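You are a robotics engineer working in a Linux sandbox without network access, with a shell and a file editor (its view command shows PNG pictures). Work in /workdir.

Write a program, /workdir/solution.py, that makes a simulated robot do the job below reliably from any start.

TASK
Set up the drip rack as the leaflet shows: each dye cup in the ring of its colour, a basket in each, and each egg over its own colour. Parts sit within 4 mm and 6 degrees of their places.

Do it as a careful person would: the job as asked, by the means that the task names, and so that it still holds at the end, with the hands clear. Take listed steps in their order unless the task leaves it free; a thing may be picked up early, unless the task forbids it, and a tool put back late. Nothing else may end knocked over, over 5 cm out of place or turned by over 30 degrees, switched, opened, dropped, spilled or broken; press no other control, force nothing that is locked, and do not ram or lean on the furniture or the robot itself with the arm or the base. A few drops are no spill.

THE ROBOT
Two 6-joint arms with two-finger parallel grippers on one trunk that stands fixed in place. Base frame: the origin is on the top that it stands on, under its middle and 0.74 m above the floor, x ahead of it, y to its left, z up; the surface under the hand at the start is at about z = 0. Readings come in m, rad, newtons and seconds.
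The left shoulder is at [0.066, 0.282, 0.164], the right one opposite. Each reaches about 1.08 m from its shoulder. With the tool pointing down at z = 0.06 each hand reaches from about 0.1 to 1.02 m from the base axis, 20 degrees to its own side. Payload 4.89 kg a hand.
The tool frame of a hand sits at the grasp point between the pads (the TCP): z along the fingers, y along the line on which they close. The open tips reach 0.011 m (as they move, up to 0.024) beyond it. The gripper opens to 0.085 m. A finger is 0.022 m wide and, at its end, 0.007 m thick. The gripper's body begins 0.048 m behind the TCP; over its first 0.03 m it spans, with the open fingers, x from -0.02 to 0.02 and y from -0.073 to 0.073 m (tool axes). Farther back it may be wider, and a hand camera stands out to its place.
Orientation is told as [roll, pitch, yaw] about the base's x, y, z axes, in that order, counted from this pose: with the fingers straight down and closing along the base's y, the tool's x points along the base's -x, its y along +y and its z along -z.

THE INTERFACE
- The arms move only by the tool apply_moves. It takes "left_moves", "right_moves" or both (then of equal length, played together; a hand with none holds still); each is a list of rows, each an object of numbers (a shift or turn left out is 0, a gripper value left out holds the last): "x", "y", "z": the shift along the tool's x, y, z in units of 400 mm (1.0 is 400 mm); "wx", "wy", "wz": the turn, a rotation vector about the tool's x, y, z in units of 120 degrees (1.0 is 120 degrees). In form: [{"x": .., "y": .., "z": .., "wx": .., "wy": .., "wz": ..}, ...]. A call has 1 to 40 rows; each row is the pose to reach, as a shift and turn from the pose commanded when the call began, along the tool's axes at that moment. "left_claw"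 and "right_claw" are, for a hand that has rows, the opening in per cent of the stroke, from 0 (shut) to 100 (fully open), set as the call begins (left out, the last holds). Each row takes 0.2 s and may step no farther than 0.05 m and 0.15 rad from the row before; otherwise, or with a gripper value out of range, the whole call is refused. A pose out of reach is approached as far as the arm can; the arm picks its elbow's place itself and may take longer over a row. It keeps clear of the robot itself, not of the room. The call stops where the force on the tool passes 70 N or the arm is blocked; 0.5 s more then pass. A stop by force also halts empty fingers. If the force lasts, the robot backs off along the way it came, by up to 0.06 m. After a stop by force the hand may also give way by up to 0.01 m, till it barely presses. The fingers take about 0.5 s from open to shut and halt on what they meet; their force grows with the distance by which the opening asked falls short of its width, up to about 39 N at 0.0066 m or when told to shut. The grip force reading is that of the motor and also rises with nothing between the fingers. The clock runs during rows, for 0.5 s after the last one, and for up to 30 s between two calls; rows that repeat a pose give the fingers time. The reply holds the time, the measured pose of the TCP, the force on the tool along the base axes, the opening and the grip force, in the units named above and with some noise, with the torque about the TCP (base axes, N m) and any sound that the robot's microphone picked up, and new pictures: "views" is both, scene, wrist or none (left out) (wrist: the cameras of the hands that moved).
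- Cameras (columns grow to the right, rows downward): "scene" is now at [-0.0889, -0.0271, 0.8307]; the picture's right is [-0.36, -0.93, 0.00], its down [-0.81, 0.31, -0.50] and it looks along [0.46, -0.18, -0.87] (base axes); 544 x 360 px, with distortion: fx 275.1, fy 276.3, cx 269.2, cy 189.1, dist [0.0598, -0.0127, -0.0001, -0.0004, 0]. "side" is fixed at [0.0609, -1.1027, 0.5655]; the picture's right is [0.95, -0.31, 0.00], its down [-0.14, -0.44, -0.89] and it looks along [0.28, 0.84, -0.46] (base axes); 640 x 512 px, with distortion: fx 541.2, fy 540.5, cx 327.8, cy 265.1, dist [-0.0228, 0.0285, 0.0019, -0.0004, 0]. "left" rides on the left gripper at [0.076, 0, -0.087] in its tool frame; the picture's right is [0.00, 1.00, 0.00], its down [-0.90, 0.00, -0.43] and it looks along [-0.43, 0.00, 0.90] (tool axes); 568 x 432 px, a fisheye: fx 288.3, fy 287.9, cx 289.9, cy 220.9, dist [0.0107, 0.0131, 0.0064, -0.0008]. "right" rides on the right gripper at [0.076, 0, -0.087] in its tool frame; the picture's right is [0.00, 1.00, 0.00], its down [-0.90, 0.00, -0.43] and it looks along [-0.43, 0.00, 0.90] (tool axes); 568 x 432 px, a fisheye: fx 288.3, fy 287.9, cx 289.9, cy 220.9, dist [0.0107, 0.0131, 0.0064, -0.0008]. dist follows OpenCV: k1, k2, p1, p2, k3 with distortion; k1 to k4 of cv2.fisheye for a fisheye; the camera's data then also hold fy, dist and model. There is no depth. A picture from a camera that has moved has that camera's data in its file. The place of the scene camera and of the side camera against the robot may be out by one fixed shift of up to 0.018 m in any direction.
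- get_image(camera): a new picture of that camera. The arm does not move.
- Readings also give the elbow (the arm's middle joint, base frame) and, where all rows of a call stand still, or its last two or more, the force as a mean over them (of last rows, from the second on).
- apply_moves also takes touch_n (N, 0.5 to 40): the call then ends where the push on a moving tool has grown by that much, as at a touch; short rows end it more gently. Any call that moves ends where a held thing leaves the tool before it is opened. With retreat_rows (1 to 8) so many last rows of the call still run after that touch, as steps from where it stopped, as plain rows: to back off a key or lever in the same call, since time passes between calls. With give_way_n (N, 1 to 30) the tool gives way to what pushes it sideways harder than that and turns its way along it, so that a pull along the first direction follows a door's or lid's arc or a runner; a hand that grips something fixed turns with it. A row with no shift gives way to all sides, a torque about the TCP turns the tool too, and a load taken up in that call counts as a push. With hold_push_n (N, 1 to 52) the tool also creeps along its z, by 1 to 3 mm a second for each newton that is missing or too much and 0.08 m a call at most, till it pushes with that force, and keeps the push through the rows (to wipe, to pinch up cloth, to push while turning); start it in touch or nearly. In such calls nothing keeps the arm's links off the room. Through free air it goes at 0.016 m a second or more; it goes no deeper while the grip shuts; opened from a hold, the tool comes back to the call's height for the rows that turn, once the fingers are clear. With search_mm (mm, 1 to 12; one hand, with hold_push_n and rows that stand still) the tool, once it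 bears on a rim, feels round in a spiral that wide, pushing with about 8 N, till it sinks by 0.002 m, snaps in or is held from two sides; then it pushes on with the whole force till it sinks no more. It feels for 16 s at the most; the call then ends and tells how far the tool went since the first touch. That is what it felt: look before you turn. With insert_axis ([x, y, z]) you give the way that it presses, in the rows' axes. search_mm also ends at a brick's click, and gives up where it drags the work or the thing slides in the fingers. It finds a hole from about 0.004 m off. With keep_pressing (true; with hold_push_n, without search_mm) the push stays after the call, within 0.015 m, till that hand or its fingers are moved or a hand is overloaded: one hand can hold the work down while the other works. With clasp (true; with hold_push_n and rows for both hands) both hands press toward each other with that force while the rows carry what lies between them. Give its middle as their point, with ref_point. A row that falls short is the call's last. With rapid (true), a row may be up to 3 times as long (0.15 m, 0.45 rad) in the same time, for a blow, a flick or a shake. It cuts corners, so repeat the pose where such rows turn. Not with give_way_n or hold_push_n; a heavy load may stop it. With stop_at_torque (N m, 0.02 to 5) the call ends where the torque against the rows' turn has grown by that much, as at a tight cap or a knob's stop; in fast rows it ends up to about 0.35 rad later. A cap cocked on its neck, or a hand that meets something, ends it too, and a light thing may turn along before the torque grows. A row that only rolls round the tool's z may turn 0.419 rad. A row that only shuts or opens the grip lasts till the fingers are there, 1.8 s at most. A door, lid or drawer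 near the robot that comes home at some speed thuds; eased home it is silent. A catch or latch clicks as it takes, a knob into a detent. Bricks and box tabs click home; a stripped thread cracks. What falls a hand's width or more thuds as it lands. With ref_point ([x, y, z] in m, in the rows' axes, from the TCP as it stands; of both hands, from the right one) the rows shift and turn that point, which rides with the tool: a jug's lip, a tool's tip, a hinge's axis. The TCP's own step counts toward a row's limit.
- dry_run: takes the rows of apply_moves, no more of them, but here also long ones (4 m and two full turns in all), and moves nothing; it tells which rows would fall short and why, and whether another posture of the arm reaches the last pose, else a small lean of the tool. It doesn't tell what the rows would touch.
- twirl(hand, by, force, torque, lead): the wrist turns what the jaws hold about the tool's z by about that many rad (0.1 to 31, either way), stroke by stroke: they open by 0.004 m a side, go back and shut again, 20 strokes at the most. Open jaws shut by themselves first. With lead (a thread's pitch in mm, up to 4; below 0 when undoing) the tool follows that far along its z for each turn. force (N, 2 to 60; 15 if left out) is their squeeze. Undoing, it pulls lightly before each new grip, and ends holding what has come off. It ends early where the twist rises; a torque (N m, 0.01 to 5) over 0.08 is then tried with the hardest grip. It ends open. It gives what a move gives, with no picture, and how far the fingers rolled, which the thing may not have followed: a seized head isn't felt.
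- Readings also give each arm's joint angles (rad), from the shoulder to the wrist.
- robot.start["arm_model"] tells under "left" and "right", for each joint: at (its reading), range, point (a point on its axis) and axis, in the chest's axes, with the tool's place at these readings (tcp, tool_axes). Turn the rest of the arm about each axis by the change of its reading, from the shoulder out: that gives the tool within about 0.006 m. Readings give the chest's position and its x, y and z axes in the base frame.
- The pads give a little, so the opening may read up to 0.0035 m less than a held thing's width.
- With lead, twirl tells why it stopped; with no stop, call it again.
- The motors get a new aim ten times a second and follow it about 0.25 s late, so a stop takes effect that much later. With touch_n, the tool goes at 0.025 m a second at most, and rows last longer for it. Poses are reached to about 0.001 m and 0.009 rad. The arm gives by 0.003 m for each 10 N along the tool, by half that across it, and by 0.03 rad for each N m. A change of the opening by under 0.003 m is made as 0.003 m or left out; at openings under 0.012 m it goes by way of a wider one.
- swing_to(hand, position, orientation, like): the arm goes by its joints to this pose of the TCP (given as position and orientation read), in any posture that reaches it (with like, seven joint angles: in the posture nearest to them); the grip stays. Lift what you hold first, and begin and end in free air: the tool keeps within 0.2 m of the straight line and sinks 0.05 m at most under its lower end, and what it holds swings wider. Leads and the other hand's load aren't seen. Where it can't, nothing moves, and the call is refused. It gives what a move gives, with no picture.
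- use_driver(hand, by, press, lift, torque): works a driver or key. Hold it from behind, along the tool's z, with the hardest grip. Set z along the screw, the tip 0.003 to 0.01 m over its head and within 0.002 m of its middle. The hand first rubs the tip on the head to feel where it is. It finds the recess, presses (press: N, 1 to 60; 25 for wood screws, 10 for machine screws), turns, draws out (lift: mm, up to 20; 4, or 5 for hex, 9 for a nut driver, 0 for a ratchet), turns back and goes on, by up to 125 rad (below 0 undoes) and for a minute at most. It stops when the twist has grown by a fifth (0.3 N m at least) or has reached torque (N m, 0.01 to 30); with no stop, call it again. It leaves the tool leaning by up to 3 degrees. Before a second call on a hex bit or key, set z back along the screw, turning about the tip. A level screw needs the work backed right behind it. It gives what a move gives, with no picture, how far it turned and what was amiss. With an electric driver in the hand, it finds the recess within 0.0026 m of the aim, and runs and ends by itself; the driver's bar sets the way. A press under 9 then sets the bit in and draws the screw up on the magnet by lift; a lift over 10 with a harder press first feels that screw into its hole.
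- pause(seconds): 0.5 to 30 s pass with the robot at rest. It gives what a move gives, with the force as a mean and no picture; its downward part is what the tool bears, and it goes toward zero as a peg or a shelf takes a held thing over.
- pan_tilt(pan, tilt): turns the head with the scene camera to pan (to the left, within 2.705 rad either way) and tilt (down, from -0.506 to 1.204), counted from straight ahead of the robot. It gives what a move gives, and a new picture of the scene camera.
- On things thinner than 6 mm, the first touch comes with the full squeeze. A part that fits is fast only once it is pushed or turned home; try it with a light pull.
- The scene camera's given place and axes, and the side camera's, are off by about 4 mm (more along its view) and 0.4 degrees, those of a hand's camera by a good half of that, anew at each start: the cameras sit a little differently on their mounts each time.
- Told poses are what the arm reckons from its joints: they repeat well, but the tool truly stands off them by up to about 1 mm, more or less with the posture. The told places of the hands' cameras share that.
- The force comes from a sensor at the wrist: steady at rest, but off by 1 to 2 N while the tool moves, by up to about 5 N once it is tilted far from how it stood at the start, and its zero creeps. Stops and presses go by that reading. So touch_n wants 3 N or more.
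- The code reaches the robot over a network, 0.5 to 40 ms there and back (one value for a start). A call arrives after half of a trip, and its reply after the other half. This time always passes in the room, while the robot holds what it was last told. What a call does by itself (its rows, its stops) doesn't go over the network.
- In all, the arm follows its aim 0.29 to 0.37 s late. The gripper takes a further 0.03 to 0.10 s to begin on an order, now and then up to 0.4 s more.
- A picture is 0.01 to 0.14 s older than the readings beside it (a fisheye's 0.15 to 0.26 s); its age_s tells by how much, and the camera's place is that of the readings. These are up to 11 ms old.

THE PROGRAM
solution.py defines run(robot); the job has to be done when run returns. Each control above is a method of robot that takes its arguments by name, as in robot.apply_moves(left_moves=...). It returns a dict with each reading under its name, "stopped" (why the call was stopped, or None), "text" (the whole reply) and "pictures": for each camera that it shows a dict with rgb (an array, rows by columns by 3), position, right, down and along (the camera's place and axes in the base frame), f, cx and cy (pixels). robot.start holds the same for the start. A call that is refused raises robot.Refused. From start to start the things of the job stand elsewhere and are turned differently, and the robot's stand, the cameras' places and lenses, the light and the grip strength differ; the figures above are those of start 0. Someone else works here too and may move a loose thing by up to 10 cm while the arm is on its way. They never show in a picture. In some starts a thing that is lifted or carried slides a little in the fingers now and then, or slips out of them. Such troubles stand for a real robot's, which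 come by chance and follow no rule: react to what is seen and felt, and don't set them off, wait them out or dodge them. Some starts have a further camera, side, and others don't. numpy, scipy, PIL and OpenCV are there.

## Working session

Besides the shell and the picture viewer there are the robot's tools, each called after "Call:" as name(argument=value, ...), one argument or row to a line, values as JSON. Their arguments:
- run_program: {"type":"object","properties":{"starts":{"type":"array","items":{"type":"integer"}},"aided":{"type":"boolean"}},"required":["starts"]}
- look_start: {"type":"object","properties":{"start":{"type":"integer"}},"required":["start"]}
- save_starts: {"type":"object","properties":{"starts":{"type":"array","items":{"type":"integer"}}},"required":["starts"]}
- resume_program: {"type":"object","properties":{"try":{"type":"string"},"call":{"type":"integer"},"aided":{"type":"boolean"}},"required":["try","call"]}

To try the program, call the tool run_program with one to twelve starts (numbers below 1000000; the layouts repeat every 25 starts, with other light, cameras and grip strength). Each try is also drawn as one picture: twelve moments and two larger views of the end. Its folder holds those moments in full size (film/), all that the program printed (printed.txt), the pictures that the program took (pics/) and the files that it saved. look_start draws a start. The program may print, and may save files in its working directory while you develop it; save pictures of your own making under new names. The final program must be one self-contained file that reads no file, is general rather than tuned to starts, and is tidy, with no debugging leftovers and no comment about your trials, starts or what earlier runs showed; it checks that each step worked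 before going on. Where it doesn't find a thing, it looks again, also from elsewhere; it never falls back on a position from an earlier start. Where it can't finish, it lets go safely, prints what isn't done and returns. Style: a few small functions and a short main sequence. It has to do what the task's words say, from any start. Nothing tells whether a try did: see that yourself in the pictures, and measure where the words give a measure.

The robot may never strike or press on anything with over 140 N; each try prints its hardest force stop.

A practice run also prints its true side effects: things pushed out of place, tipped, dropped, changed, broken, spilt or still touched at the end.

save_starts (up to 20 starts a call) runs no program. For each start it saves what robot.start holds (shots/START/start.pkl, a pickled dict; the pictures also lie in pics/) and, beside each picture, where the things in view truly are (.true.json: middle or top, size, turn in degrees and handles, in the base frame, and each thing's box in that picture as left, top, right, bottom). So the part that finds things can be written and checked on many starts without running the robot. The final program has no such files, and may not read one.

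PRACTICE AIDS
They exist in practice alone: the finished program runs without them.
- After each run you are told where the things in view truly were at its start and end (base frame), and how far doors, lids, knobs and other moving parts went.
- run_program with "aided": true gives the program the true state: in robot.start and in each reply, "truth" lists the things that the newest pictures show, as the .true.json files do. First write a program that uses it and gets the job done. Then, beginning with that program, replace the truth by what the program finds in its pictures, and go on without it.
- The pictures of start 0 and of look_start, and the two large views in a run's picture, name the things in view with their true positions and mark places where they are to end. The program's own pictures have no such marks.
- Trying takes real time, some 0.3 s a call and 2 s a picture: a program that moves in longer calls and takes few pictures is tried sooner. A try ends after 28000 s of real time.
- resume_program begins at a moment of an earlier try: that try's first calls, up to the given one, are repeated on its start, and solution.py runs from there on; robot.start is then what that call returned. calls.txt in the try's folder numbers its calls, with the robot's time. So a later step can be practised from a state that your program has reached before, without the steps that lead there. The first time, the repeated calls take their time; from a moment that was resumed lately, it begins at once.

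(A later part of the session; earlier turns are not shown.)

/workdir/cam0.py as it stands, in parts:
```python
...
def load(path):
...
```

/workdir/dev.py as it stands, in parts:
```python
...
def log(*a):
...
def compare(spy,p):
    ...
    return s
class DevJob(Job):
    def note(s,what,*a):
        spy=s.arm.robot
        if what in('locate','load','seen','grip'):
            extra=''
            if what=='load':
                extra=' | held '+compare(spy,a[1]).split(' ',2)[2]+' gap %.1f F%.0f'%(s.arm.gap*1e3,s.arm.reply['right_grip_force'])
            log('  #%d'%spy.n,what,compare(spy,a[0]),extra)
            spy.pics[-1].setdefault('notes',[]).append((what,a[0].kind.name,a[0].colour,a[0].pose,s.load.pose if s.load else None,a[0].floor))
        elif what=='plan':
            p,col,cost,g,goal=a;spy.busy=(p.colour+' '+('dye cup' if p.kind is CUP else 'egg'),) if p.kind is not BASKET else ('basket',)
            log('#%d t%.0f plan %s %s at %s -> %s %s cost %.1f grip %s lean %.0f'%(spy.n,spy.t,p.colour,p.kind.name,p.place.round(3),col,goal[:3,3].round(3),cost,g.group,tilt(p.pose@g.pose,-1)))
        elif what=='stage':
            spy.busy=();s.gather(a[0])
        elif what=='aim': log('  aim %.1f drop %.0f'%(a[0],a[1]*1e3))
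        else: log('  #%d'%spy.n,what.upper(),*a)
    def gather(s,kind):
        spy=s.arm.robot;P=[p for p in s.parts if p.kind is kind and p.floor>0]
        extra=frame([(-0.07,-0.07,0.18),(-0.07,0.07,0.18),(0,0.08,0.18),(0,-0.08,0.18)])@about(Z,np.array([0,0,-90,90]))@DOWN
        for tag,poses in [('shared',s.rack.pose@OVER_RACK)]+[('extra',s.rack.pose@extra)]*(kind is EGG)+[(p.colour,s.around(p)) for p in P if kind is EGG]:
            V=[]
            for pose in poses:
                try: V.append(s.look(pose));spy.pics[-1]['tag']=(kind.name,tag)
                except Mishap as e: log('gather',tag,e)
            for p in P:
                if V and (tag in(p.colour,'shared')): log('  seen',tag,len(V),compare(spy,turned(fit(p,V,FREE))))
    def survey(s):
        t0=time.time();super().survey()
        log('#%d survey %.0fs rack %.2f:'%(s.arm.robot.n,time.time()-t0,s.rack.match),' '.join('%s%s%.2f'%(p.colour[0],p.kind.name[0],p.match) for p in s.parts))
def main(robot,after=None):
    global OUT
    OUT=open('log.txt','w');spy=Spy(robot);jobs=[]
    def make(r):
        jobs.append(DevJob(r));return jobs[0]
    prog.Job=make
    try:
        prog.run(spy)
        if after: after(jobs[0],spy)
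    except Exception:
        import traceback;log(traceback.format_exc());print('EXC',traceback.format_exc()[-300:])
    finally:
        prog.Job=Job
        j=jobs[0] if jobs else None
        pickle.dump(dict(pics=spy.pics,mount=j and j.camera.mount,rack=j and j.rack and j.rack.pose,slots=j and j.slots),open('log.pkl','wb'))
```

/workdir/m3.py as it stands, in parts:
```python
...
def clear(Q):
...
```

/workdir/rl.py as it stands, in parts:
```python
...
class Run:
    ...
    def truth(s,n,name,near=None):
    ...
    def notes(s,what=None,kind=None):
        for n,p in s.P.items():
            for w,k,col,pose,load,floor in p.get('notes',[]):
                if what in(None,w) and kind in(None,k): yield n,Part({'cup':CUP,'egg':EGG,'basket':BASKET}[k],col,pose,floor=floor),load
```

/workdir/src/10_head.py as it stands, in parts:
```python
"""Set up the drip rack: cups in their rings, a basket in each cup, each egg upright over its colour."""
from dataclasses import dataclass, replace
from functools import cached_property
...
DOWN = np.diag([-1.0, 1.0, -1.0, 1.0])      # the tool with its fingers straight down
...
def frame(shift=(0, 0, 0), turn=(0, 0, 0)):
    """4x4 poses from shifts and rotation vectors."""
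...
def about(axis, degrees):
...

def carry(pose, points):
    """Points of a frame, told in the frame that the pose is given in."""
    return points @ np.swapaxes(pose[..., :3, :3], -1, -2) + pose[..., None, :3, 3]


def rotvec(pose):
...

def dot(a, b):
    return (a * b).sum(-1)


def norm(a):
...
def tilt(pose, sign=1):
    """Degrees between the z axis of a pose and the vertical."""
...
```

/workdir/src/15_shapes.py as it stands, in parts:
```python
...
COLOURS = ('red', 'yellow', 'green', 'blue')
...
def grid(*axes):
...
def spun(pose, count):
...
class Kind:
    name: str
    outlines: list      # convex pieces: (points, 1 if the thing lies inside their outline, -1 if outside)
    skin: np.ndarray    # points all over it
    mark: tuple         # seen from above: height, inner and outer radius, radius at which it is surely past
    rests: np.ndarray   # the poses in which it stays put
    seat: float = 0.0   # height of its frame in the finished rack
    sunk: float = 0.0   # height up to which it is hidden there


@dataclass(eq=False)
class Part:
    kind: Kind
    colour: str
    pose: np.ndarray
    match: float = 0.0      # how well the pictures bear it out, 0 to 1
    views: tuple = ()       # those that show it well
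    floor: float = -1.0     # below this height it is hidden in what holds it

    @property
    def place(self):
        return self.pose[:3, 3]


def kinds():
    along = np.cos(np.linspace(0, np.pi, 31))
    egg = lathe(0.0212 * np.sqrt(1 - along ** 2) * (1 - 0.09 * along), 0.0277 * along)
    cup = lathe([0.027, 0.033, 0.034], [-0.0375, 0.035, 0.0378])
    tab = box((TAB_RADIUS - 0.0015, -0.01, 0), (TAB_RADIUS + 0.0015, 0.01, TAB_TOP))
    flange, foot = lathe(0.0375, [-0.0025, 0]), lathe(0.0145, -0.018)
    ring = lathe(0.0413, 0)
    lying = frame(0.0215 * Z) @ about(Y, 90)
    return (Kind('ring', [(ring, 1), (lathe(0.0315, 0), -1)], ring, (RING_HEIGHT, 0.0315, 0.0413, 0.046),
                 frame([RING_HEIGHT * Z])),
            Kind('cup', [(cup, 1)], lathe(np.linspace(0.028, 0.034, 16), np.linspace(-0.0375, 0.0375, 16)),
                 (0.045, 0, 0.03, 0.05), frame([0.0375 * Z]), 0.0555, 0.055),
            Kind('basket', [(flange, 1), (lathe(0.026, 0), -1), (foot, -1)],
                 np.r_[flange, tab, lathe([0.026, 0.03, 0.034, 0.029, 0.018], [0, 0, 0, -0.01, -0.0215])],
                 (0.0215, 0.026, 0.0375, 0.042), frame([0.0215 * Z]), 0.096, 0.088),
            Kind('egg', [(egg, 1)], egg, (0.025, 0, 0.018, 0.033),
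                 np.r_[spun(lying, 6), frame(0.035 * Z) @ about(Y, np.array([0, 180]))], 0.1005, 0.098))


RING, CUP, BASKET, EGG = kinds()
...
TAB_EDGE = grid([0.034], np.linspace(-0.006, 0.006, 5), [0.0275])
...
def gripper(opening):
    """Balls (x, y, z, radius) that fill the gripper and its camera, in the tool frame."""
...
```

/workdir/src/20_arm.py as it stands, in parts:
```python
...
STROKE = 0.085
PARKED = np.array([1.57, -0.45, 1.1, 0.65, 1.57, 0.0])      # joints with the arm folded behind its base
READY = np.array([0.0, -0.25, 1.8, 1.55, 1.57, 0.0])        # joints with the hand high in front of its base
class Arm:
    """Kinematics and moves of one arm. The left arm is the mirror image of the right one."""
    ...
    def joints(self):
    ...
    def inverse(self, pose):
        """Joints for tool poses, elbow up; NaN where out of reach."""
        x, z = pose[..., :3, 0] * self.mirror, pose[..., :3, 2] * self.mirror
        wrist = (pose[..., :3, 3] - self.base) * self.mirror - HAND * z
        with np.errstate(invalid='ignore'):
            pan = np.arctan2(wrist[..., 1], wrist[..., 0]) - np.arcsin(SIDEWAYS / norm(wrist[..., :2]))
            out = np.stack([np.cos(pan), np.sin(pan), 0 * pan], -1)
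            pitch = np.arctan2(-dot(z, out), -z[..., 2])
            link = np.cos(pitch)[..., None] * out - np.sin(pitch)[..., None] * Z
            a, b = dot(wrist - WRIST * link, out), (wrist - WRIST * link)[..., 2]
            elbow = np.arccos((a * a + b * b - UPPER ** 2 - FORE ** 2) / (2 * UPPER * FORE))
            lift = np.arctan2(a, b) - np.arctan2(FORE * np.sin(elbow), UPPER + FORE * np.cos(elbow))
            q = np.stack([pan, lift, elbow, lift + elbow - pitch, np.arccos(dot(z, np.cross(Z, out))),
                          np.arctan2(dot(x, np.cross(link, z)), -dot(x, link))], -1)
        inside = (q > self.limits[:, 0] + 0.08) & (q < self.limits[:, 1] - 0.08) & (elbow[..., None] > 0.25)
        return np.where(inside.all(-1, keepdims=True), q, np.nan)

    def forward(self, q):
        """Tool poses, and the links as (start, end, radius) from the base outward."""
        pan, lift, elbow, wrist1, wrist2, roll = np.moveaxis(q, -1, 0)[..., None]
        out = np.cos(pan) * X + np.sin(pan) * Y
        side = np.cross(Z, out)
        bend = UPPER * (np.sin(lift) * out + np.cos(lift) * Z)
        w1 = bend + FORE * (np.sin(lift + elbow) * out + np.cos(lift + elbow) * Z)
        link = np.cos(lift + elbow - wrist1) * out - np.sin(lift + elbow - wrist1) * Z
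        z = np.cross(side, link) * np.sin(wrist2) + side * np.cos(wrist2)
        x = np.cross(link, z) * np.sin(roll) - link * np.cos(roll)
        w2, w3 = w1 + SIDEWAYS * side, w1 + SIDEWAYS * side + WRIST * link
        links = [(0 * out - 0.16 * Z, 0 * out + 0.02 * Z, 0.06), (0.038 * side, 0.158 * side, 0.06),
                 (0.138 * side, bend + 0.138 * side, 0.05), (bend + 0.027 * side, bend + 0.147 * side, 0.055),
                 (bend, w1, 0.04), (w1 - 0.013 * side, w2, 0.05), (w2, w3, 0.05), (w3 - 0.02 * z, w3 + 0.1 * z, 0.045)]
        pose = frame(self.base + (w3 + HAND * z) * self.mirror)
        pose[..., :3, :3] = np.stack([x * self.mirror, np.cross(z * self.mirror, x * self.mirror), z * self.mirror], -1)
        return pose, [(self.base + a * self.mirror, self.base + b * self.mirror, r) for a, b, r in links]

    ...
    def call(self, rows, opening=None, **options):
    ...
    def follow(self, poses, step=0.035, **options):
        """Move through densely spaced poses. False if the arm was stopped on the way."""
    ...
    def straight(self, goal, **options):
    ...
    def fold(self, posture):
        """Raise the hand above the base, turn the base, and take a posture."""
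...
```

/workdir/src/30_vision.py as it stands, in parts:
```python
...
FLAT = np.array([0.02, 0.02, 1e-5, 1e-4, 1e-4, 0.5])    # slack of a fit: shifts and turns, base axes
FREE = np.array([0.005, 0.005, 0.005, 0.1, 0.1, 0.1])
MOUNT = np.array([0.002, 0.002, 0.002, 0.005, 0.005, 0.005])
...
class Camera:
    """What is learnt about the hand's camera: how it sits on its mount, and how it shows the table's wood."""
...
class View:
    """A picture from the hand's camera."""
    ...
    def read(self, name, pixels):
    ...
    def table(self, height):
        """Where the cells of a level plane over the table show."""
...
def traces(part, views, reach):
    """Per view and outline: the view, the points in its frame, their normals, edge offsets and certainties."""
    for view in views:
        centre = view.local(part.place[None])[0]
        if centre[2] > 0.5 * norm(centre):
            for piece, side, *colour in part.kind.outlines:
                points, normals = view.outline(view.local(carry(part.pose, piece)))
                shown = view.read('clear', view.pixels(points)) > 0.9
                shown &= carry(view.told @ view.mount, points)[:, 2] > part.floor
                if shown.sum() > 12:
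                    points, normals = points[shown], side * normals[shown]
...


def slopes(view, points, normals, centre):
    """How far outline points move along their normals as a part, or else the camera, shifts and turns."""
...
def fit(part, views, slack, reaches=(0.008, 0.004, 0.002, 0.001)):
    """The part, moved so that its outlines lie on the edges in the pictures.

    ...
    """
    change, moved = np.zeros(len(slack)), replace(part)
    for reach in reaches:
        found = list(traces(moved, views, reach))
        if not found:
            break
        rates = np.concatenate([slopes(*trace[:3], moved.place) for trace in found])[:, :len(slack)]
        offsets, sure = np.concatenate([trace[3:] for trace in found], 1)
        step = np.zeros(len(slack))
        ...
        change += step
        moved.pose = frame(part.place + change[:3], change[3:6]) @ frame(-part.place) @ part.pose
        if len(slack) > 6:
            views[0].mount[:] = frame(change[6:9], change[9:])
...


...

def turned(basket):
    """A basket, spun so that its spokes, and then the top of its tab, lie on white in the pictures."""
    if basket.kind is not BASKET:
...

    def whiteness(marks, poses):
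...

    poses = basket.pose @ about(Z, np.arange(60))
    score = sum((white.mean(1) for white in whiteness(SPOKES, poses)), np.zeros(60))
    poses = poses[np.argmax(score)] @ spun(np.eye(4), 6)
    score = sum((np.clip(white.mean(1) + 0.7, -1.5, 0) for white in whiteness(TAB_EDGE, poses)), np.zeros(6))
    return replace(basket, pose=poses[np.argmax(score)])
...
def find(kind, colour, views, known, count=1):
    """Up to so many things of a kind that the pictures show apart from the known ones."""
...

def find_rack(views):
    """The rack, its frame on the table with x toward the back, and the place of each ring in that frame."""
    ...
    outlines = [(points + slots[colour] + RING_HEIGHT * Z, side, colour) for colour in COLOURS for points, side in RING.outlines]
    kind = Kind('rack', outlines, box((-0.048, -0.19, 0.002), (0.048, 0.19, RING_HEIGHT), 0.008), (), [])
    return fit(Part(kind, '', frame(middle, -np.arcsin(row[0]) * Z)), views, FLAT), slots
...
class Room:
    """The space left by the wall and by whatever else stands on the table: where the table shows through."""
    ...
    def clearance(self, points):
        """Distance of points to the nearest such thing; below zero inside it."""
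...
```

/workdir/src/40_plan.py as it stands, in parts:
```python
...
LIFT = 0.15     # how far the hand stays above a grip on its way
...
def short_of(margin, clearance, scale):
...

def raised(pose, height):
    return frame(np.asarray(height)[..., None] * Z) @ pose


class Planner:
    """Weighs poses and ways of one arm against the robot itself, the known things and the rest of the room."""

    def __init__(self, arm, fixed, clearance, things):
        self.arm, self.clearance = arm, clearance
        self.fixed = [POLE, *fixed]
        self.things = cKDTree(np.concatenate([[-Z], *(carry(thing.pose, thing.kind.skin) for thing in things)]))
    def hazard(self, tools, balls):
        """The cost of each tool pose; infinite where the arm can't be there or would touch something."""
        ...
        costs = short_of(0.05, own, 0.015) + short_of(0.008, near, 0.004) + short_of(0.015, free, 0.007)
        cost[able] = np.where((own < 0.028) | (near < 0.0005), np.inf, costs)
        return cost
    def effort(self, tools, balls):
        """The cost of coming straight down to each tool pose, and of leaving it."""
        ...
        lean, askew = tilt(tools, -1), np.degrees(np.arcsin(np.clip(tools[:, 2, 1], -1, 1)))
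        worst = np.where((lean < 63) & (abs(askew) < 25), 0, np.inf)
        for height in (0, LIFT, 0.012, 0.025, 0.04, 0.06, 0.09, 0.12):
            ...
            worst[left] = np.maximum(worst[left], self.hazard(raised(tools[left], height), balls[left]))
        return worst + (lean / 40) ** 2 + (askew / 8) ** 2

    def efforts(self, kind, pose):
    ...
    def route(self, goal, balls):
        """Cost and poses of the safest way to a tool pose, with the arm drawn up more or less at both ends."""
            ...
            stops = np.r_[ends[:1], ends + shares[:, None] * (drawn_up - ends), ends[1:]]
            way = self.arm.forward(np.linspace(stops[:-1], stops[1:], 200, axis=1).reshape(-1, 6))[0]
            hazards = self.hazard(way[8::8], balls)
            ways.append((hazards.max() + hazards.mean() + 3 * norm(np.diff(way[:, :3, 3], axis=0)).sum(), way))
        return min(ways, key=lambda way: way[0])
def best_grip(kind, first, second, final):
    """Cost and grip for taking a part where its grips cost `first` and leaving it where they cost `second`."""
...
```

```bash
cd /workdir && cp -r src tmp/src_ctx3 && python - <<'E'
import re
def sub(path,*pairs):
    s=open(path).read()
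    for a,b in pairs:
        assert s.count(a)==1,(path,a,s.count(a))
        s=s.replace(a,b)
    open(path,'w').write(s)
sub('src/10_head.py',("from dataclasses import","from collections import Counter\nfrom contextlib import suppress\nfrom dataclasses import"),
 ("def dot(a, b):",'''def turn_between(first, second):
    """Degrees by which two poses are turned against each other."""
    return np.degrees(norm(rotvec(np.linalg.inv(first) @ second)))


def dot(a, b):'''))
sub('src/15_shapes.py',
("    sunk: float = 0.0   # height up to which it is hidden there\n",
 "    sunk: float = 0.0   # height up to which it is hidden there\n    pivot: float = 0.0  # where on its axis lies the point that it rocks about\n    round: bool = True  # its outlines don't show a spin about its axis\n"),
("    floor: float = -1.0     # below this height it is hidden in what holds it\n","    ring: str = ''          # the ring of the rack that it is in or over\n"),
("0.1005, 0.098))","0.1005, 0.098, -0.008))"),
)
sub('src/20_arm.py',
("        inside = (q > self.limits[:, 0] + 0.08) & (q < self.limits[:, 1] - 0.08) & (elbow[..., None] > 0.25)\n        return np.where(inside.all(-1, keepdims=True), q, np.nan)\n",
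 "            return np.where(((self.leeway(q) > 0.02) & (elbow > 0.25))[..., None], q, np.nan)\n\n    def leeway(self, q):\n        \"\"\"How far the joints are from the nearest end of a range.\"\"\"\n        return np.minimum(q - self.limits[:, 0], self.limits[:, 1] - q).min(-1)\n"),
("0 * out + 0.02 * Z, 0.06)","0 * out + 0.02 * Z, 0.072)"),
)
sub('src/30_vision.py',
("MOUNT = ","LEVEL = np.array([0.003, 0.003, 0.002, 1e-4, 1e-4, 1e-4])\nROCK = np.array([1e-5, 1e-5, 0.002, 0.3, 0.3, 1e-3])\nMOUNT = "),
("[:, 2] > part.floor","[:, 2] > (part.kind.sunk if part.ring else -1)"),
("    change, moved = np.zeros(len(slack)), replace(part)\n","    change, moved = np.zeros(len(slack)), replace(part)\n    pivot = part.place + part.kind.pivot * part.pose[:3, 2]\n"),
("slopes(*trace[:3], moved.place) for trace in found])[:, :len(slack)]\n",
 "slopes(*trace[:3], pivot + change[:3]) for trace in found])[:, :len(slack)]\n        rates[:, 3:6] -= part.kind.round * np.outer(rates[:, 3:6] @ moved.pose[:3, 2], moved.pose[:3, 2])\n"),
("frame(part.place + change[:3], change[3:6]) @ frame(-part.place) @ part.pose","frame(pivot + change[:3], change[3:6]) @ frame(-pivot) @ part.pose"),
('''def turned(basket):
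    """A basket, spun so that its spokes, and then the top of its tab, lie on white in the pictures."""''',
'''def turned(basket, trust=0.0):
    """A basket, spun so that its spokes, and then the top of its tab, lie on white in the pictures.

    `trust` is a head start for the spoke at which the tab is believed to be.
    """'''),
("about(Z, np.arange(60))","about(Z, np.arange(-30, 30))"),
("for white in whiteness(TAB_EDGE, poses)), np.zeros(6))","for white in whiteness(TAB_EDGE, poses)), np.r_[trust, np.zeros(5)])"),
('''def find_rack(views):''','''def settled(part, holder, views):
    """How a part sits in the rack. An egg can only rock in its basket, so each picture is lined up on that."""
    if part.kind is EGG:
        basket = fit(holder, views, LEVEL)
        for view in views:
            view.told = frame(basket.place - fit(basket, [view], LEVEL * [1, 1, 0.2, 1, 1, 1], (0.002, 0.001)).place) @ view.told
        part = replace(part, pose=frame(basket.place + (EGG.seat - BASKET.seat) * Z))
    fits = [fit(part, views, {CUP: LEVEL, BASKET: FREE, EGG: ROCK}[part.kind])]
    if fits[0].match < 0.55:
        for side, lean in grid(range(0, 360, 60), (20, 50, 90)):
            askew = raised(part.pose, 0.005) @ about(Z, side) @ about(Y, lean) @ about(Z, -side)
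            fits.append(fit(replace(part, pose=askew), views, FREE))
    return turned(max(fits, key=lambda fit: fit.match + 0.1 * (fit is fits[0])), np.inf)


def find_rack(views):'''),
("RING_HEIGHT), 0.008), (), [])","RING_HEIGHT), 0.008), (), [], round=False)"),
)
sub('src/40_plan.py',
('''def raised(pose, height):
    return frame(np.asarray(height)[..., None] * Z) @ pose


''',''),
("clearance, things):\n        self.arm, self.clearance = arm, clearance\n","clearance, things, failed):\n        self.arm, self.clearance, self.failed = arm, clearance, failed\n"),
("        cost[able] = np.where(","        costs += short_of(0.25, self.arm.leeway(q[able]), 0.1)\n        cost[able] = np.where("),
("(lean < 63)","(lean < 70)"),
("        return worst + (lean / 40)","        for pose in self.failed:\n            worst += 5 * ((norm(tools[:, :3, 3] - pose[:3, 3]) < 0.015) & (turn_between(tools, pose) < 20))\n        return worst + (lean / 40)"),
('''            way = self.arm.forward(np.linspace(stops[:-1], stops[1:], 200, axis=1).reshape(-1, 6))[0]
            hazards = self.hazard(way[8::8], balls)
''','''            joints = np.linspace(stops[:-1], stops[1:], 200, axis=1).reshape(-1, 6)
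            way = self.arm.forward(joints)[0]
            hazards = np.where(norm(joints[::8] - ends[0]) > 0.1, self.hazard(way[::8], balls), 0)
'''),
)
sub('src/10_head.py',("def carry(pose",'''def raised(pose, height):
    return frame(np.asarray(height)[..., None] * Z) @ pose


def carry(pose'''))
E
cat > src/50_job.py <<'E'
# ---------------------------------------------------------------- the job

NEAR = 0.05         # height of the last look before a grip or a release
SQUEEZE = 0.0035    # by how much the opening asked falls short of a part's width
DETOUR = 4          # cost of setting a part down on the way
ORDER = (CUP, BASKET, EGG)
SWEEP = np.r_[frame(grid([0.46], np.linspace(0.2, -0.85, 7), [0.33]), -np.pi / 2 * Z),
              frame(grid([0.33], np.linspace(-0.95, 0.1, 7), [0.33]), np.pi / 2 * Z)] @ DOWN
OVER_RACK = frame([(0, 0, 0.2), (-0.03, -0.06, 0.2), (-0.03, 0.06, 0.2), (0, 0, 0.2)]) @ about(Z, np.array([90, 0, 0, -90])) @ DOWN


class Mishap(Exception):
    """A step didn't work out."""


def check(fine, trouble):
    if not fine:
        raise Mishap(trouble)


def error(part, goal):
    """How far a part is off a goal, as a share of what the task allows."""
    angle = turn_between(goal, part.pose) if part.kind is BASKET else tilt(part.pose)
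    return max(norm(part.place - goal[:3, 3]) / 0.004, angle / 6)


class Job:
    """The right arm at work, and what it knows of the table."""

    def __init__(self, robot):
        self.arm, self.spare, self.camera = Arm(robot, 'right'), Arm(robot, 'left'), Camera()
        tool, links = self.spare.forward(PARKED)
        self.fixed = links + [(links[-1][1], tool[:3, 3], 0.08)]
        self.rack, self.slots, self.parts = None, {}, []
        self.clearance = lambda points: np.minimum(points[..., 2] - Room.TALLEST, 0.66 - points[..., 0])
        self.load = None        # the part in the hand, with its pose in the tool frame
        self.grip = self.origin = None      # how it is held, and where the tool took it
        self.failed, self.corrections, self.surveys = [], Counter(), 0

    def note(self, *what):
        pass

    # ---- what is where

    def seated(self, kind, ring):
        return next((part for part in self.parts if (part.kind, part.ring) == (kind, ring)), None)

    def holder(self, kind, ring):
        return self.rack if kind is CUP else self.seated(ORDER[ORDER.index(kind) - 1], ring)

    def seat(self, kind, ring):
        return self.rack.pose @ frame(self.slots[ring] + kind.seat * Z)

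    def goal(self, kind, ring):
        """The seat of a part, moved onto the axis of the cup or basket that takes it."""
        seat = self.seat(kind, ring)
        if kind is not CUP:
            seat[:2, 3] = self.holder(kind, ring).place[:2]
        return seat

    def sits(self, kind, ring):
        """Whether a part is well within the tolerance; each correction makes that less strict."""
        part = self.seated(kind, ring)
        return part and error(part, self.goal(kind, ring)) < 0.55 + 0.1 * self.corrections[kind, ring]

    def todo(self):
        """The kind of part whose turn it is, with each ring in which it doesn't sit yet."""
        stages = ([(kind, ring) for ring in COLOURS if not self.sits(kind, ring)] for kind in ORDER)
        return next((stage for stage in stages if stage), [])

    # ---- moving

    def planner(self, but=None):
        things = [part for part in [self.rack, *self.parts] if part not in (None, but)]
        return Planner(self.arm, self.fixed, self.clearance, things, self.failed)

    def make_room(self):
        """Park the left arm, and bring the right one into the family of postures that it works in."""
        if abs(self.spare.joints - PARKED).max() > 0.1:
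            self.spare.fold(PARKED)
        if not self.rack and not abs(self.arm.inverse(self.arm.pose) - self.arm.joints).max() < 0.1:
            self.arm.fold(READY)

    def move(self, goal, **options):
        check(self.arm.straight(goal, **options), self.arm.reply['stopped'])

    def travel(self, goal):
        balls = gripper(self.arm.gap)
        if self.load:
            balls = np.r_[balls, np.insert(carry(self.load.pose, self.load.kind.skin[::23]), 3, 0.01, 1)]
        check(not np.isnan(self.arm.inverse(goal)).any(), 'out of reach')
        cost, way = self.planner().route(goal, balls)
        check(cost < np.inf, 'no free way')
        check(self.arm.follow(way, step=0.04), self.arm.reply['stopped'])

    def lower(self, goal, allowance):
        """Come down to a pose; the tool may touch something no farther from it than allowed."""
        self.move(raised(goal, 0.04))
        self.arm.straight(goal, step=0.005, touch_n=5)
        if norm(self.arm.pose[:3, 3] - goal[:3, 3]) > allowance:
            self.failed.append(goal)
            raise Mishap('something is in the way')

    # ---- looking

    def look(self):
        self.arm.call([{}, {}], views='wrist')
        return View(self.camera, self.arm.reply['pictures']['right'], self.arm.pose, self.arm.gap)

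    def views(self, poses):
        """Pictures from those of some tool poses that the arm can get to."""
        views = []
        for pose in poses:
            with suppress(Mishap):
                self.travel(pose)
                views.append(self.look())
        check(views, 'there is nowhere to look from')
        return views

    def place_rack(self, views):
        """Find the rack, and learn from its rings how the camera sits on the hand."""
        rack, slots = find_rack(views)
        check(rack.match > 0.15 and len({slot[1] for slot in slots.values()}) == 4, 'the rack is not in sight')
        views += self.views(rack.pose @ OVER_RACK)
        rack = fit(rack, views, np.r_[FLAT, MOUNT] if not self.rack else FLAT)
        for view in views:
            view.planes.clear()
        for part in self.parts:
            part.pose = rack.pose @ np.linalg.inv(self.rack.pose) @ part.pose
        self.rack, self.slots = rack, slots

    def survey(self):
        """Find all that isn't in the rack yet, each time from other places."""
        self.surveys += 1
        views = self.views(frame(0.06 * (self.surveys % 3 - 1) * Y) @ SWEEP)
        self.parts = [part for part in self.parts if part.ring]
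        if not self.rack or fit(self.rack, views, FLAT, (0.002, 0.001)).match < 0.15:
            self.place_rack(views)
        for kind, colour, count in [(kind, colour, 1) for kind in (CUP, EGG) for colour in COLOURS] + [(BASKET, 'white', 4)]:
            count -= sum((part.kind, part.colour) == (kind, colour) for part in self.parts)
            self.parts += find(kind, colour, views, self.parts, count) if count else []
        self.clearance = Room(views, [self.rack, *self.parts], self.arm.base).clearance
        for kind, ring in self.todo():
            if not self.seated(kind, ring) and sum(part.kind is kind for part in self.parts) < 4:
                self.measure(kind, ring)

    def locate(self, part, view, least=0.3):
        """Make sure that a thing is still in its place; a part on the table is placed more exactly."""
        seen = fit(part, [view], FLAT)
        self.note('locate', seen)
        if seen.match < least or norm(seen.place - part.place) > 0.008:
            self.parts = [other for other in self.parts if other is not part]
            raise Mishap(f'the {part.colour} {part.kind.name} has gone')
        if part is not self.rack and not part.ring:
            part.pose, part.views = seen.pose, [*part.views, *seen.views]
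            part.pose = turned(part, np.inf).pose

    def around(self, ring):
        """Tool poses from which the camera sees a ring's stack from several sides, as low as there is room for."""
        for side in (45, 135, 225, 315):
            turns, leans = grid([side, side - 20, side + 20], [-40, -25, -10]).T
            tools = self.seat(EGG, ring) @ about(Z, turns) @ about(Y, leans) @ DOWN @ frame(-0.075 * Z)
            costs = self.planner().effort(tools, gripper(STROKE)) + (leans + 40) / 8
            if costs.min() < 6:
                yield tools[np.argmin(costs)]

    def measure(self, kind, ring):
        """See whether a part is in a ring's stack, and how it sits there."""
        part = Part(kind, 'white' if kind is BASKET else ring, self.goal(kind, ring), ring=ring)
        self.parts.append(part)
        try:
            seen = settled(part, self.holder(kind, ring), self.views(self.around(ring)))
        finally:
            self.parts.remove(part)
        self.note('seen', seen)
        if seen.match > 0.35:
            self.parts.append(seen)

    def confirm(self):
        """See from above the rack, with the hand well clear of it, that all eggs are still there."""
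        for view, rings in zip(self.views(raised(self.rack.pose @ OVER_RACK[1:3], 0.04)), (COLOURS[2:], COLOURS[:2])):
            for ring in rings:
                self.locate(self.seated(EGG, ring), view)

    # ---- handling

    def holding(self):
        return self.load is not None and self.arm.gap > self.grip.width - SQUEEZE + 0.001

    def take(self, part, grip):
        self.travel(raised(part.pose @ grip.pose, LIFT))
        self.locate(part, self.look())
        self.move(raised(part.pose @ grip.pose, NEAR), opening=grip.opening)
        self.locate(part, self.look())
        self.grip, self.origin = grip, part.pose @ grip.pose
        self.note('grip', part)
        self.lower(self.origin, 0.004)
        self.parts.remove(part)
        self.load = Part(part.kind, part.colour, np.linalg.inv(grip.pose))
        self.arm.call([{}] * 4, grip.width - SQUEEZE)
        if not self.holding():
            self.failed.append(self.origin)
            raise Mishap('the grip missed')
        self.move(raised(self.arm.pose, LIFT), step=0.02)

    def watch_load(self):
        """See that the part is still in the hand, and follow it if it has plainly slid."""
        view = self.look()
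        check(self.holding(), 'the part slipped out')
        believed = replace(self.load, pose=self.arm.pose @ self.load.pose)
        seen = fit(believed, [view], FREE)
        slid = seen.match > 0.55 and (norm(seen.place - believed.place) > 0.0035 or turn_between(seen.pose, believed.pose) > 6)
        self.note('load', seen, believed, slid)
        if slid:
            self.load.pose = np.linalg.inv(self.arm.pose) @ seen.pose
        return view

    def aim(self, goals):
        """The best tool pose for leaving the load at one of some goals, and that goal."""
        drops = np.repeat(np.arange(0.0005, 0.016, 0.002), len(goals))
        goals = np.tile(goals, (8, 1, 1))
        tools = raised(goals @ np.linalg.inv(self.load.pose), drops)
        costs = self.planner().effort(tools, self.grip.balls) + (drops / 0.006) ** 2
        best = np.argmin(costs)
        check(costs[best] < np.inf, 'there is no room to put the part down')
        self.aimed = costs[best], drops[best]
        return tools[best], goals[best]

    def put(self, goal, holder):
        """Leave the load at a goal, in a holder or on the table, and give the pose that it was left in."""
        self.watch_load()
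        tool, goal = self.aim(goal @ spun(np.eye(4), 1 if self.load.kind is BASKET else 24))
        self.travel(raised(tool, LIFT))
        view = self.watch_load()
        if holder:
            self.locate(holder, view, 0.1)
        self.move(raised(self.aim([goal])[0], NEAR), step=0.02)
        self.watch_load()
        tool = self.aim([goal])[0]
        self.note('aim', *self.aimed)
        self.lower(tool, 0.025 if self.load.kind is CUP else 0.015)
        self.arm.call([{}] * 4, self.grip.opening)
        self.load = None
        self.move(raised(tool, NEAR), step=0.015)
        self.move(raised(tool, LIFT), opening=STROKE)
        return goal

    def let_go(self):
        """Put back what is still held, and raise the open hand."""
        def rise():
            self.arm.straight(raised(self.arm.pose, np.clip(0.25 - self.arm.pose[2, 3], 0, LIFT)), step=0.02)

        self.arm.call([{}] * 2)
        if self.holding():
            rise()
            with suppress(Mishap):
                self.travel(raised(self.origin, LIFT))
            self.arm.straight(raised(self.arm.pose, self.origin[2, 3] - self.arm.pose[2, 3]), step=0.005, touch_n=5)
        if self.load:
            self.arm.call([{}] * 4, self.grip.opening)
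        self.load = None
        rise()
        self.arm.call([{}] * 2, STROKE)

    # ---- choosing

    def stops(self, kind):
        """Poses on the freest spots of the table where a part can be set down."""
        spots = grid(np.linspace(-0.9, 0.12, 36), np.linspace(0.16, 0.55, 14), [0])[:, [1, 0, 2]]
        free = np.minimum(self.clearance(spots), self.planner().things.query(spots)[0]).clip(max=0.13)
        score = free - 0.5 * (norm(spots - self.arm.base) - 0.5) ** 2
        best = [band[np.argmax(score[band])] for band in np.split(np.arange(len(spots)), 3)]
        return [frame(spots[index]) @ rest for index in best if free[index] > 0.05 for rest in spun(kind.rests[0], 12)]

    def plan(self, part, ring, detours=False):
        """Cost and grip of the best next move that brings a part toward a ring, and the stop on the way, if any."""
        kind, planner = part.kind, self.planner(part)
        first = planner.efforts(kind, part.pose)
        last = planner.efforts(kind, raised(self.goal(kind, ring), 0.007 if kind is EGG else 0.001))
        plans = [(*best_grip(kind, first, last, True), None)]
        for stop in self.stops(kind) if detours and plans[0][0] > DETOUR + 3 else []:
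            between = planner.efforts(kind, raised(stop, 0.001))
            cost, grip = best_grip(kind, first, between, False)
            plans.append((cost + DETOUR + best_grip(kind, between, last, True)[0], grip, stop))
        return min(plans, key=lambda plan: plan[0])

    def choices(self):
        """Pairs of a part and a ring that could be next; a part that sits badly stays with its ring."""
        for kind, ring in self.todo():
            loose = [part for part in self.parts if part.kind is kind and not part.ring and part.colour in (ring, 'white')]
            for part in [self.seated(kind, ring)] if self.seated(kind, ring) else loose:
                yield part, ring

    def bring(self):
        """Make the easiest move that is due."""
        choices = list(self.choices())
        check(choices, 'a part is not in sight')
        part, ring = min(choices, key=lambda choice: (not choice[0].ring, self.plan(*choice)[0]))
        self.corrections[part.kind, ring] += bool(part.ring)
        cost, grip, stop = self.plan(part, ring, detours=True)
        self.note('plan', part, ring, cost, grip, stop)
        check(cost < np.inf, 'there is no room for a grip')
        self.take(part, grip)
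        if stop is None:
            self.put(self.goal(part.kind, ring), self.holder(part.kind, ring))
            self.measure(part.kind, ring)
            check(self.seated(part.kind, ring), 'the part is not in the rack')
        else:
            self.parts.append(Part(part.kind, part.colour, self.put(stop, None)))

    def report(self):
        for kind in ORDER:
            for ring in COLOURS:
                part = self.seated(kind, ring)
                if not part or error(part, self.seat(kind, ring)) > 1:
                    print(f'Not done: the {kind.name} of the {ring} ring is', 'off its place.' if part else 'not in the rack.')


def run(robot):
    job = Job(robot)
    for _ in range(12):
        try:
            job.make_room()
            job.survey()
            for _ in range(40):
                if job.todo():
                    job.bring()
            job.confirm()
            break
        except (Mishap, robot.Refused) as trouble:
            job.note('mishap', trouble)
            job.let_go()
    job.report()
E
python - <<'E'
s=open('dev.py').read()
a=s.index('class DevJob');b=s.index('def main')
s=s[:a]+'''class DevJob(Job):
    def note(s,what,*a):
        spy=s.arm.robot
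        if what in('locate','load','seen','grip'):
            extra=''
            if what=='load':
                extra=' | held '+compare(spy,a[1]).split(' ',3)[3]+' gap %.1f F%.0f'%(s.arm.gap*1e3,s.arm.reply['right_grip_force'])+(' SLID' if a[2] else '')
            if what=='seen':
                extra=' %s E%.2f views %d'%(a[0].ring,error(a[0],s.goal(a[0].kind,a[0].ring)),len(s.lastviews));spy.pics[-1]['group']=s.lastviews;spy.busy=()
            log('  #%d'%spy.n,what,compare(spy,a[0]),extra)
            spy.pics[-1].setdefault('notes',[]).append((what,a[0].kind.name,a[0].colour,a[0].pose,s.load.pose if s.load else None,a[0].ring))
        elif what=='plan':
            p,col,cost,g,stop=a;spy.busy=(p.colour+' '+('dye cup' if p.kind is CUP else 'egg'),) if p.kind is not BASKET else ('basket',)
            log('#%d t%.0f plan %s %s at %s -> %s %s cost %.1f grip %s lean %.0f'%(spy.n,spy.t,p.colour,p.kind.name,p.place.round(3),col,'REDO' if p.ring else '' if stop is None else 'STAGE %s'%stop[:3,3].round(2),cost,g.group,tilt(p.pose@g.pose,-1)))
        elif what=='aim': log('  aim %.1f drop %.0f'%(a[0],a[1]*1e3))
        else: log('  #%d'%spy.n,what.upper(),*a)
    def views(s,poses):
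        spy=s.arm.robot;k=len(spy.pics);V=super().views(poses);s.lastviews=[p['n'] for p in spy.pics[k:]];return V
    def travel(s,goal):
        try: super().travel(goal)
        except Mishap as e: log('  #%d NOTRAVEL'%s.arm.robot.n,e,goal[:3,3].round(2));raise
    def survey(s):
        t0=time.time();super().survey()
        log('#%d survey %.0fs rack %.2f:'%(s.arm.robot.n,time.time()-t0,s.rack.match),' '.join('%s%s%.2f'%(p.colour[0],p.kind.name[0],p.match) for p in s.parts if not p.ring))
'''+s[b:]
open('dev.py','w').write(s)
s=open('rl.py').read()
s=s.replace("for w,k,col,pose,load,floor in","for w,k,col,pose,load,ring in").replace("if what in(None,w) and kind in(None,k):","if what in(None,w) and kind in(None,k) and k!='rack':").replace("floor=floor","ring=ring if isinstance(ring,str) else 'x'*(ring>0)")
open('rl.py','w').write(s)
E
sh build.sh && python -c "import dev" && cat > t23.py <<'E'
from rl import *
import time
for i in (3,5,8):
    r=Run('011_start%d'%i)
    for col in COLOURS:
        ns=[n for n,p in r.P.items() if p.get('tag')==('egg',col)]
        if ns:
            seat=r.L['rack']@frame(r.L['slots'][col]+EGG.seat*Z);t0=time.time()
            f=settled(Part(EGG,col,seat,ring=col),Part(BASKET,'white',raised(seat,BASKET.seat-EGG.seat),ring=col),[r.view(n) for n in ns]);t=r.truth(ns[-1],col+' egg')
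            print(i,col,len(ns),'%.2f %.1f/%d'%(f.match,tilt(f.pose),t['tilt']),((f.place-t['centre'])*1e3).round(1),'%.1fs'%(time.time()-t0))
E
python t23.py
```

```text
3 red 4 0.69 3.0/4 [1.8 0.7 1.1] 0.3s
3 yellow 4 0.74 0.9/1 [1.4 0.6 1.3] 0.3s
3 blue 4 0.68 6.0/6 [1.6 0.4 1.3] 0.3s
5 red 4 0.70 2.6/3 [ 1.4 -0.9  1. ] 0.3s
5 yellow 4 0.73 2.5/2 [ 0.5 -0.4  1. ] 0.3s
5 green 4 0.67 1.9/2 [ 1.4 -1.1  1. ] 0.3s
5 blue 4 0.68 3.8/3 [ 0.8 -0.9  1.3] 0.3s
8 red 2 0.63 22.0/22 [ 0.  -2.5  0.9] 0.1s
8 yellow 2 0.72 2.9/2 [-0.6 -0.7  1.3] 0.1s
8 green 2 0.69 3.4/3 [-0.2 -0.1  0.9] 0.1s
8 blue 2 0.68 5.5/5 [-0.  -0.2  0.8] 0.1s
```

Call:
run_program(
  starts=[1,2,9,10,11,12,14,15],
  aided=true,
)

```text
start 1: the simulator could not run this start; take another

start 2: the program did not end by itself; ended at 304 s after 149 calls; force stops 0; side effects: none; picture: runs/014_start2/film.png
truly, at the start (base frame, m): red dye cup middle [0.355, 0.219, 0.038], turned 108.0 degrees; drip basket middle [0.148, -0.284, 0.026], turned 11.0 degrees; red egg middle [0.3, -0.297, 0.021], turned 113.0 degrees; yellow dye cup middle [0.31, 0.117, 0.038], turned -84.0 degrees; drip basket middle [0.261, -0.419, 0.026], turned -100.0 degrees; yellow egg middle [0.145, 0.094, 0.021], turned 145.0 degrees; green dye cup middle [0.461, 0.172, 0.038], turned 34.0 degrees; drip basket middle [0.382, -0.407, 0.026], turned -82.0 degrees; green egg middle [0.169, -0.028, 0.021], turned 45.0 degrees; blue dye cup middle [0.638, 0.182, 0.038], turned -33.0 degrees; drip basket middle [0.584, -0.426, 0.026], turned -126.0 degrees; blue egg middle [0.185, -0.165, 0.021], turned -38.0 degrees; clear cover middle [0.412, 0.38, 0.054], turned -90.0 degrees; egg tray middle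 [0.435, 0.565, 0.021], turned -90.0 degrees; leaflet middle [0.595, -0.111, 0.133], turned -88.0 degrees; steel post middle [0.262, 0.345, 0.066], turned -90.0 degrees
truly, at the end (base frame, m): red dye cup middle [0.417, 0.028, 0.056], turned 3.0 degrees; drip basket middle [0.148, -0.284, 0.026], turned 11.0 degrees; red egg middle [0.3, -0.297, 0.021], turned 113.0 degrees; yellow dye cup middle [0.418, -0.06, 0.056], turned 20.0 degrees; drip basket middle [0.261, -0.419, 0.026], turned -100.0 degrees; yellow egg middle [0.145, 0.094, 0.021], turned 145.0 degrees; green dye cup middle [0.418, -0.149, 0.056], turned 124.0 degrees; drip basket middle [0.382, -0.407, 0.026], turned -82.0 degrees; green egg middle [0.169, -0.028, 0.021], turned 45.0 degrees; blue dye cup middle [0.638, 0.182, 0.038], turned -33.0 degrees; drip basket middle [0.584, -0.426, 0.026], turned -126.0 degrees; blue egg middle [0.185, -0.165, 0.021], turned -38.0 degrees; steel post middle [0.262, 0.345, 0.066], turned -90.0 degrees; clear cover middle [0.412, 0.38, 0.054], turned -90.0 degrees; wooden block middle [0.262, 0.345, 0.017], turned -90.0 degrees; carrying knob middle [0.262, 0.43, 0.017], turned -90.0 degrees

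start 9: the simulator could not run this start; take another

start 10: the simulator could not run this start; take another

start 11: the simulator could not run this start; take another

start 12: the simulator could not run this start; take another

start 14: the program did not end by itself; ended at 241 s after 112 calls; force stops 0; side effects: none; picture: runs/014_start14/film.png
truly, at the start (base frame, m): red dye cup middle [0.211, 0.165, 0.038], turned -172.0 degrees; drip basket middle [0.152, -0.312, 0.026], turned 13.0 degrees; red egg middle [0.279, -0.204, 0.035], turned -93.0 degrees; yellow dye cup middle [0.344, 0.138, 0.038], turned -70.0 degrees; drip basket middle [0.187, -0.524, 0.026], turned -76.0 degrees; yellow egg middle [0.286, -0.068, 0.035], turned -93.0 degrees; green dye cup middle [0.279, 0.021, 0.038], turned -98.0 degrees; drip basket middle [0.289, -0.377, 0.026], turned 44.0 degrees; green egg middle [0.136, -0.14, 0.021], turned -126.0 degrees; blue dye cup middle [0.501, 0.103, 0.038], turned 153.0 degrees; drip basket middle [0.406, -0.504, 0.026], turned 31.0 degrees; blue egg middle [0.184, -0.045, 0.021], turned -177.0 degrees; clear cover middle [0.412, 0.28, 0.054], turned -90.0 degrees; leaflet middle [0.613, -0.201, 0.133], turned -90.0 degrees; steel post middle [0.262, 0.245, 0.066], turned -90.0 degrees; egg tray middle [0.435, 0.465, 0.021], turned -90.0 degrees
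truly, at the end (base frame, m): red dye cup middle [0.416, -0.073, 0.056], turned -52.0 degrees; drip basket middle [0.152, -0.312, 0.026], turned 13.0 degrees; red egg middle [0.279, -0.204, 0.035], turned -93.0 degrees; yellow dye cup middle [0.344, 0.138, 0.038], turned -70.0 degrees; drip basket middle [0.187, -0.524, 0.026], turned -76.0 degrees; yellow egg middle [0.286, -0.068, 0.035], turned -93.0 degrees; green dye cup middle [0.217, 0.195, 0.031], turned -108.0 degrees; drip basket middle [0.289, -0.377, 0.026], turned 44.0 degrees; green egg middle [0.125, -0.135, 0.021], turned 157.0 degrees; blue dye cup middle [0.501, 0.103, 0.038], turned 153.0 degrees; drip basket middle [0.406, -0.504, 0.026], turned 31.0 degrees; blue egg middle [0.174, -0.101, 0.021], turned -91.0 degrees; steel post middle [0.262, 0.245, 0.066], turned -90.0 degrees; clear cover middle [0.412, 0.28, 0.054], turned -90.0 degrees; wooden block middle [0.262, 0.245, 0.017], turned -90.0 degrees; carrying knob middle [0.262, 0.33, 0.017], turned -90.0 degrees

start 15: the simulator could not run this start; take another
```

```bash
cd /workdir; free -m; cat /sys/fs/cgroup/memory.max /sys/fs/cgroup/memory.peak /sys/fs/cgroup/memory.events 2>/dev/null; ps aux --sort=-rss | head -12 | cut -c1-200; for d in runs/014*; do echo == $d; ls $d | tr '\n' ' '; tail -n 3 $d/log.txt | cut -c1-200; tail -n 3 $d/printed.txt | cut -c1-300; done; df -h /workdir /tmp
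```

```text
               total        used        free      shared  buff/cache   available
Mem:            3984         283        3790          13          68        3700
Swap:              0           0           0
USER       PID %CPU %MEM    VSZ   RSS TTY      STAT START   TIME COMMAND
root         1  0.4  0.3  65236 13296 ?        S<Ll 05:01   0:56 /process_api --firecracker-init --addr 0.0.0.0:2024 --max-ws-buffer-size 32768 --block-local-connections --log-vsock-port 5002 --contro
agent     4488  0.0  0.1   7112  4236 ?        R    08:45   0:00 ps aux --sort=-rss
agent     4490  0.0  0.0   7696  3368 ?        S    08:45   0:00 cut -c1-200
agent      446  0.0  0.0   6008  3240 ?        Ss   05:01   0:00 bash /dev/fd/3
agent     4482  0.0  0.0   6008  3232 ?        S    08:45   0:00 bash /dev/fd/3
agent     4489  0.0  0.0   7696  3172 ?        S    08:45   0:00 head -12
agent     4483  0.0  0.0   5748  2808 ?        S    08:45   0:00 bash /dev/fd/3
root       445  0.0  0.0   5544  1112 ?        Sl   05:01   0:01 line_io_tools/binary_backend --uid 1000 --gid 1000 --startup-timeout 60 --env {"AWS_CA_BUNDLE": "/etc/ssl/certs/ca-certificates.crt", "
root         2  0.0  0.0      0     0 ?        S    05:01   0:00 [kthreadd]
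root         3  0.0  0.0      0     0 ?        S    05:01   0:00 [pool_workqueue_release]
== runs/014_start1
log.txt pics printed.txt solution.py   #188 locate red cup m0.44 err [-5.7 -9.6 -0.9] tilt 0.0/0 
  #188 MISHAP the red cup has gone
   #194 t433 STOP stopped in row 15 (right hand): the force on the tool changed by as much as was asked; the [ 0.494 -0.458  0.027] [1.2, 0.5, 0.5]
== runs/014_start10
log.txt pics printed.txt solution.py   #213 locate white basket m0.85 err [ 0.8 -1.6 -0.5] tilt 0.0/0 dyaw -0.0 
  #215 locate white basket m0.09 err [ 37.6 -52.3  -0.5] tilt 0.0/0 dyaw 1.0 
  #215 MISHAP the white basket has gone
== runs/014_start11
log.txt pics printed.txt solution.py   #235 load white basket m0.40 err [ 5.8 -1.6 -1.1] tilt 2.0/0 dyaw -1.9  | held err [ 1.6 -2.1 -0.5] tilt 0.2/0 dyaw -1.9 gap 74.4 F18
  #237 load white basket m0.41 err [0.5 0.6 0.5] tilt 0.2/0 dyaw -1.9  | held err [ 1.4 -2.  -0.7] tilt 0.3/0 dyaw -1.9 gap 74.4 F18
  #237 locate yellow cup m0.83 err [ 0.3 -0.2 -0.2] tilt 0.0/0 
== runs/014_start12
log.txt pics printed.txt solution.py   #212 locate  rack m0.49 err [ -0.5  -1.7 -25. ] tilt 0.0/0 
  #214 load blue cup m0.55 err [-0.9 -1.4  0.2] tilt 0.7/0  | held err [-0.6 -0.8  1. ] tilt 0.3/0 gap 66.9 F19
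  aim 0.0 drop 0
== runs/014_start14
calls.txt film film.png log.txt pics printed.txt solution.py   #78 MISHAP stopped in row 6 (right hand): the held thing left the tool; the commanded pose is now the measured one
   #85 t197 MOVED green egg [0.136, -0.14, 0.021] [0.125, -0.135, 0.021] 96
   #85 t197 MOVED blue egg [0.184, -0.045, 0.021] [0.174, -0.101, 0.021] 97
== runs/014_start15
log.txt pics printed.txt solution.py   #215 locate white basket m0.74 err [ 0.5 -0.9 -0.5] tilt 0.0/0 dyaw 180.0 
  #215 grip white basket m0.88 err [ 0.5 -0.9 -0.5] tilt 0.0/0 dyaw 180.0 
  #220 load white basket m0.70 err [ 0.6 -1.5  2.1] tilt 1.0/1 dyaw 179.3  | held err [0.6 0.  0.1] tilt 0.3/1 dyaw 179.3 gap 74.2 F18
== runs/014_start2
calls.txt film film.png log.txt pics printed.txt solution.py   #115 locate blue cup m0.65 err [ 1.   1.4 -0.5] tilt 0.0/0 
  #115 grip blue cup m0.65 err [ 1.   1.4 -0.5] tilt 0.0/0 
  #117 MISHAP something is in the way
== runs/014_start9
log.txt pics printed.txt solution.py   #202 locate white basket m0.89 err [-2.1 -0.4 -0.5] tilt 0.0/0 dyaw 179.0 
  #204 locate white basket m0.07 err [ 44.1 -43.9  -0.5] tilt 0.0/0 dyaw -178.0 
  #204 MISHAP the white basket has gone
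Filesystem      Size  Used Avail Use% Mounted on
/dev/vda        252G  4.4G   77G   6% /
/dev/vda        252G  4.4G   77G   6% /
```

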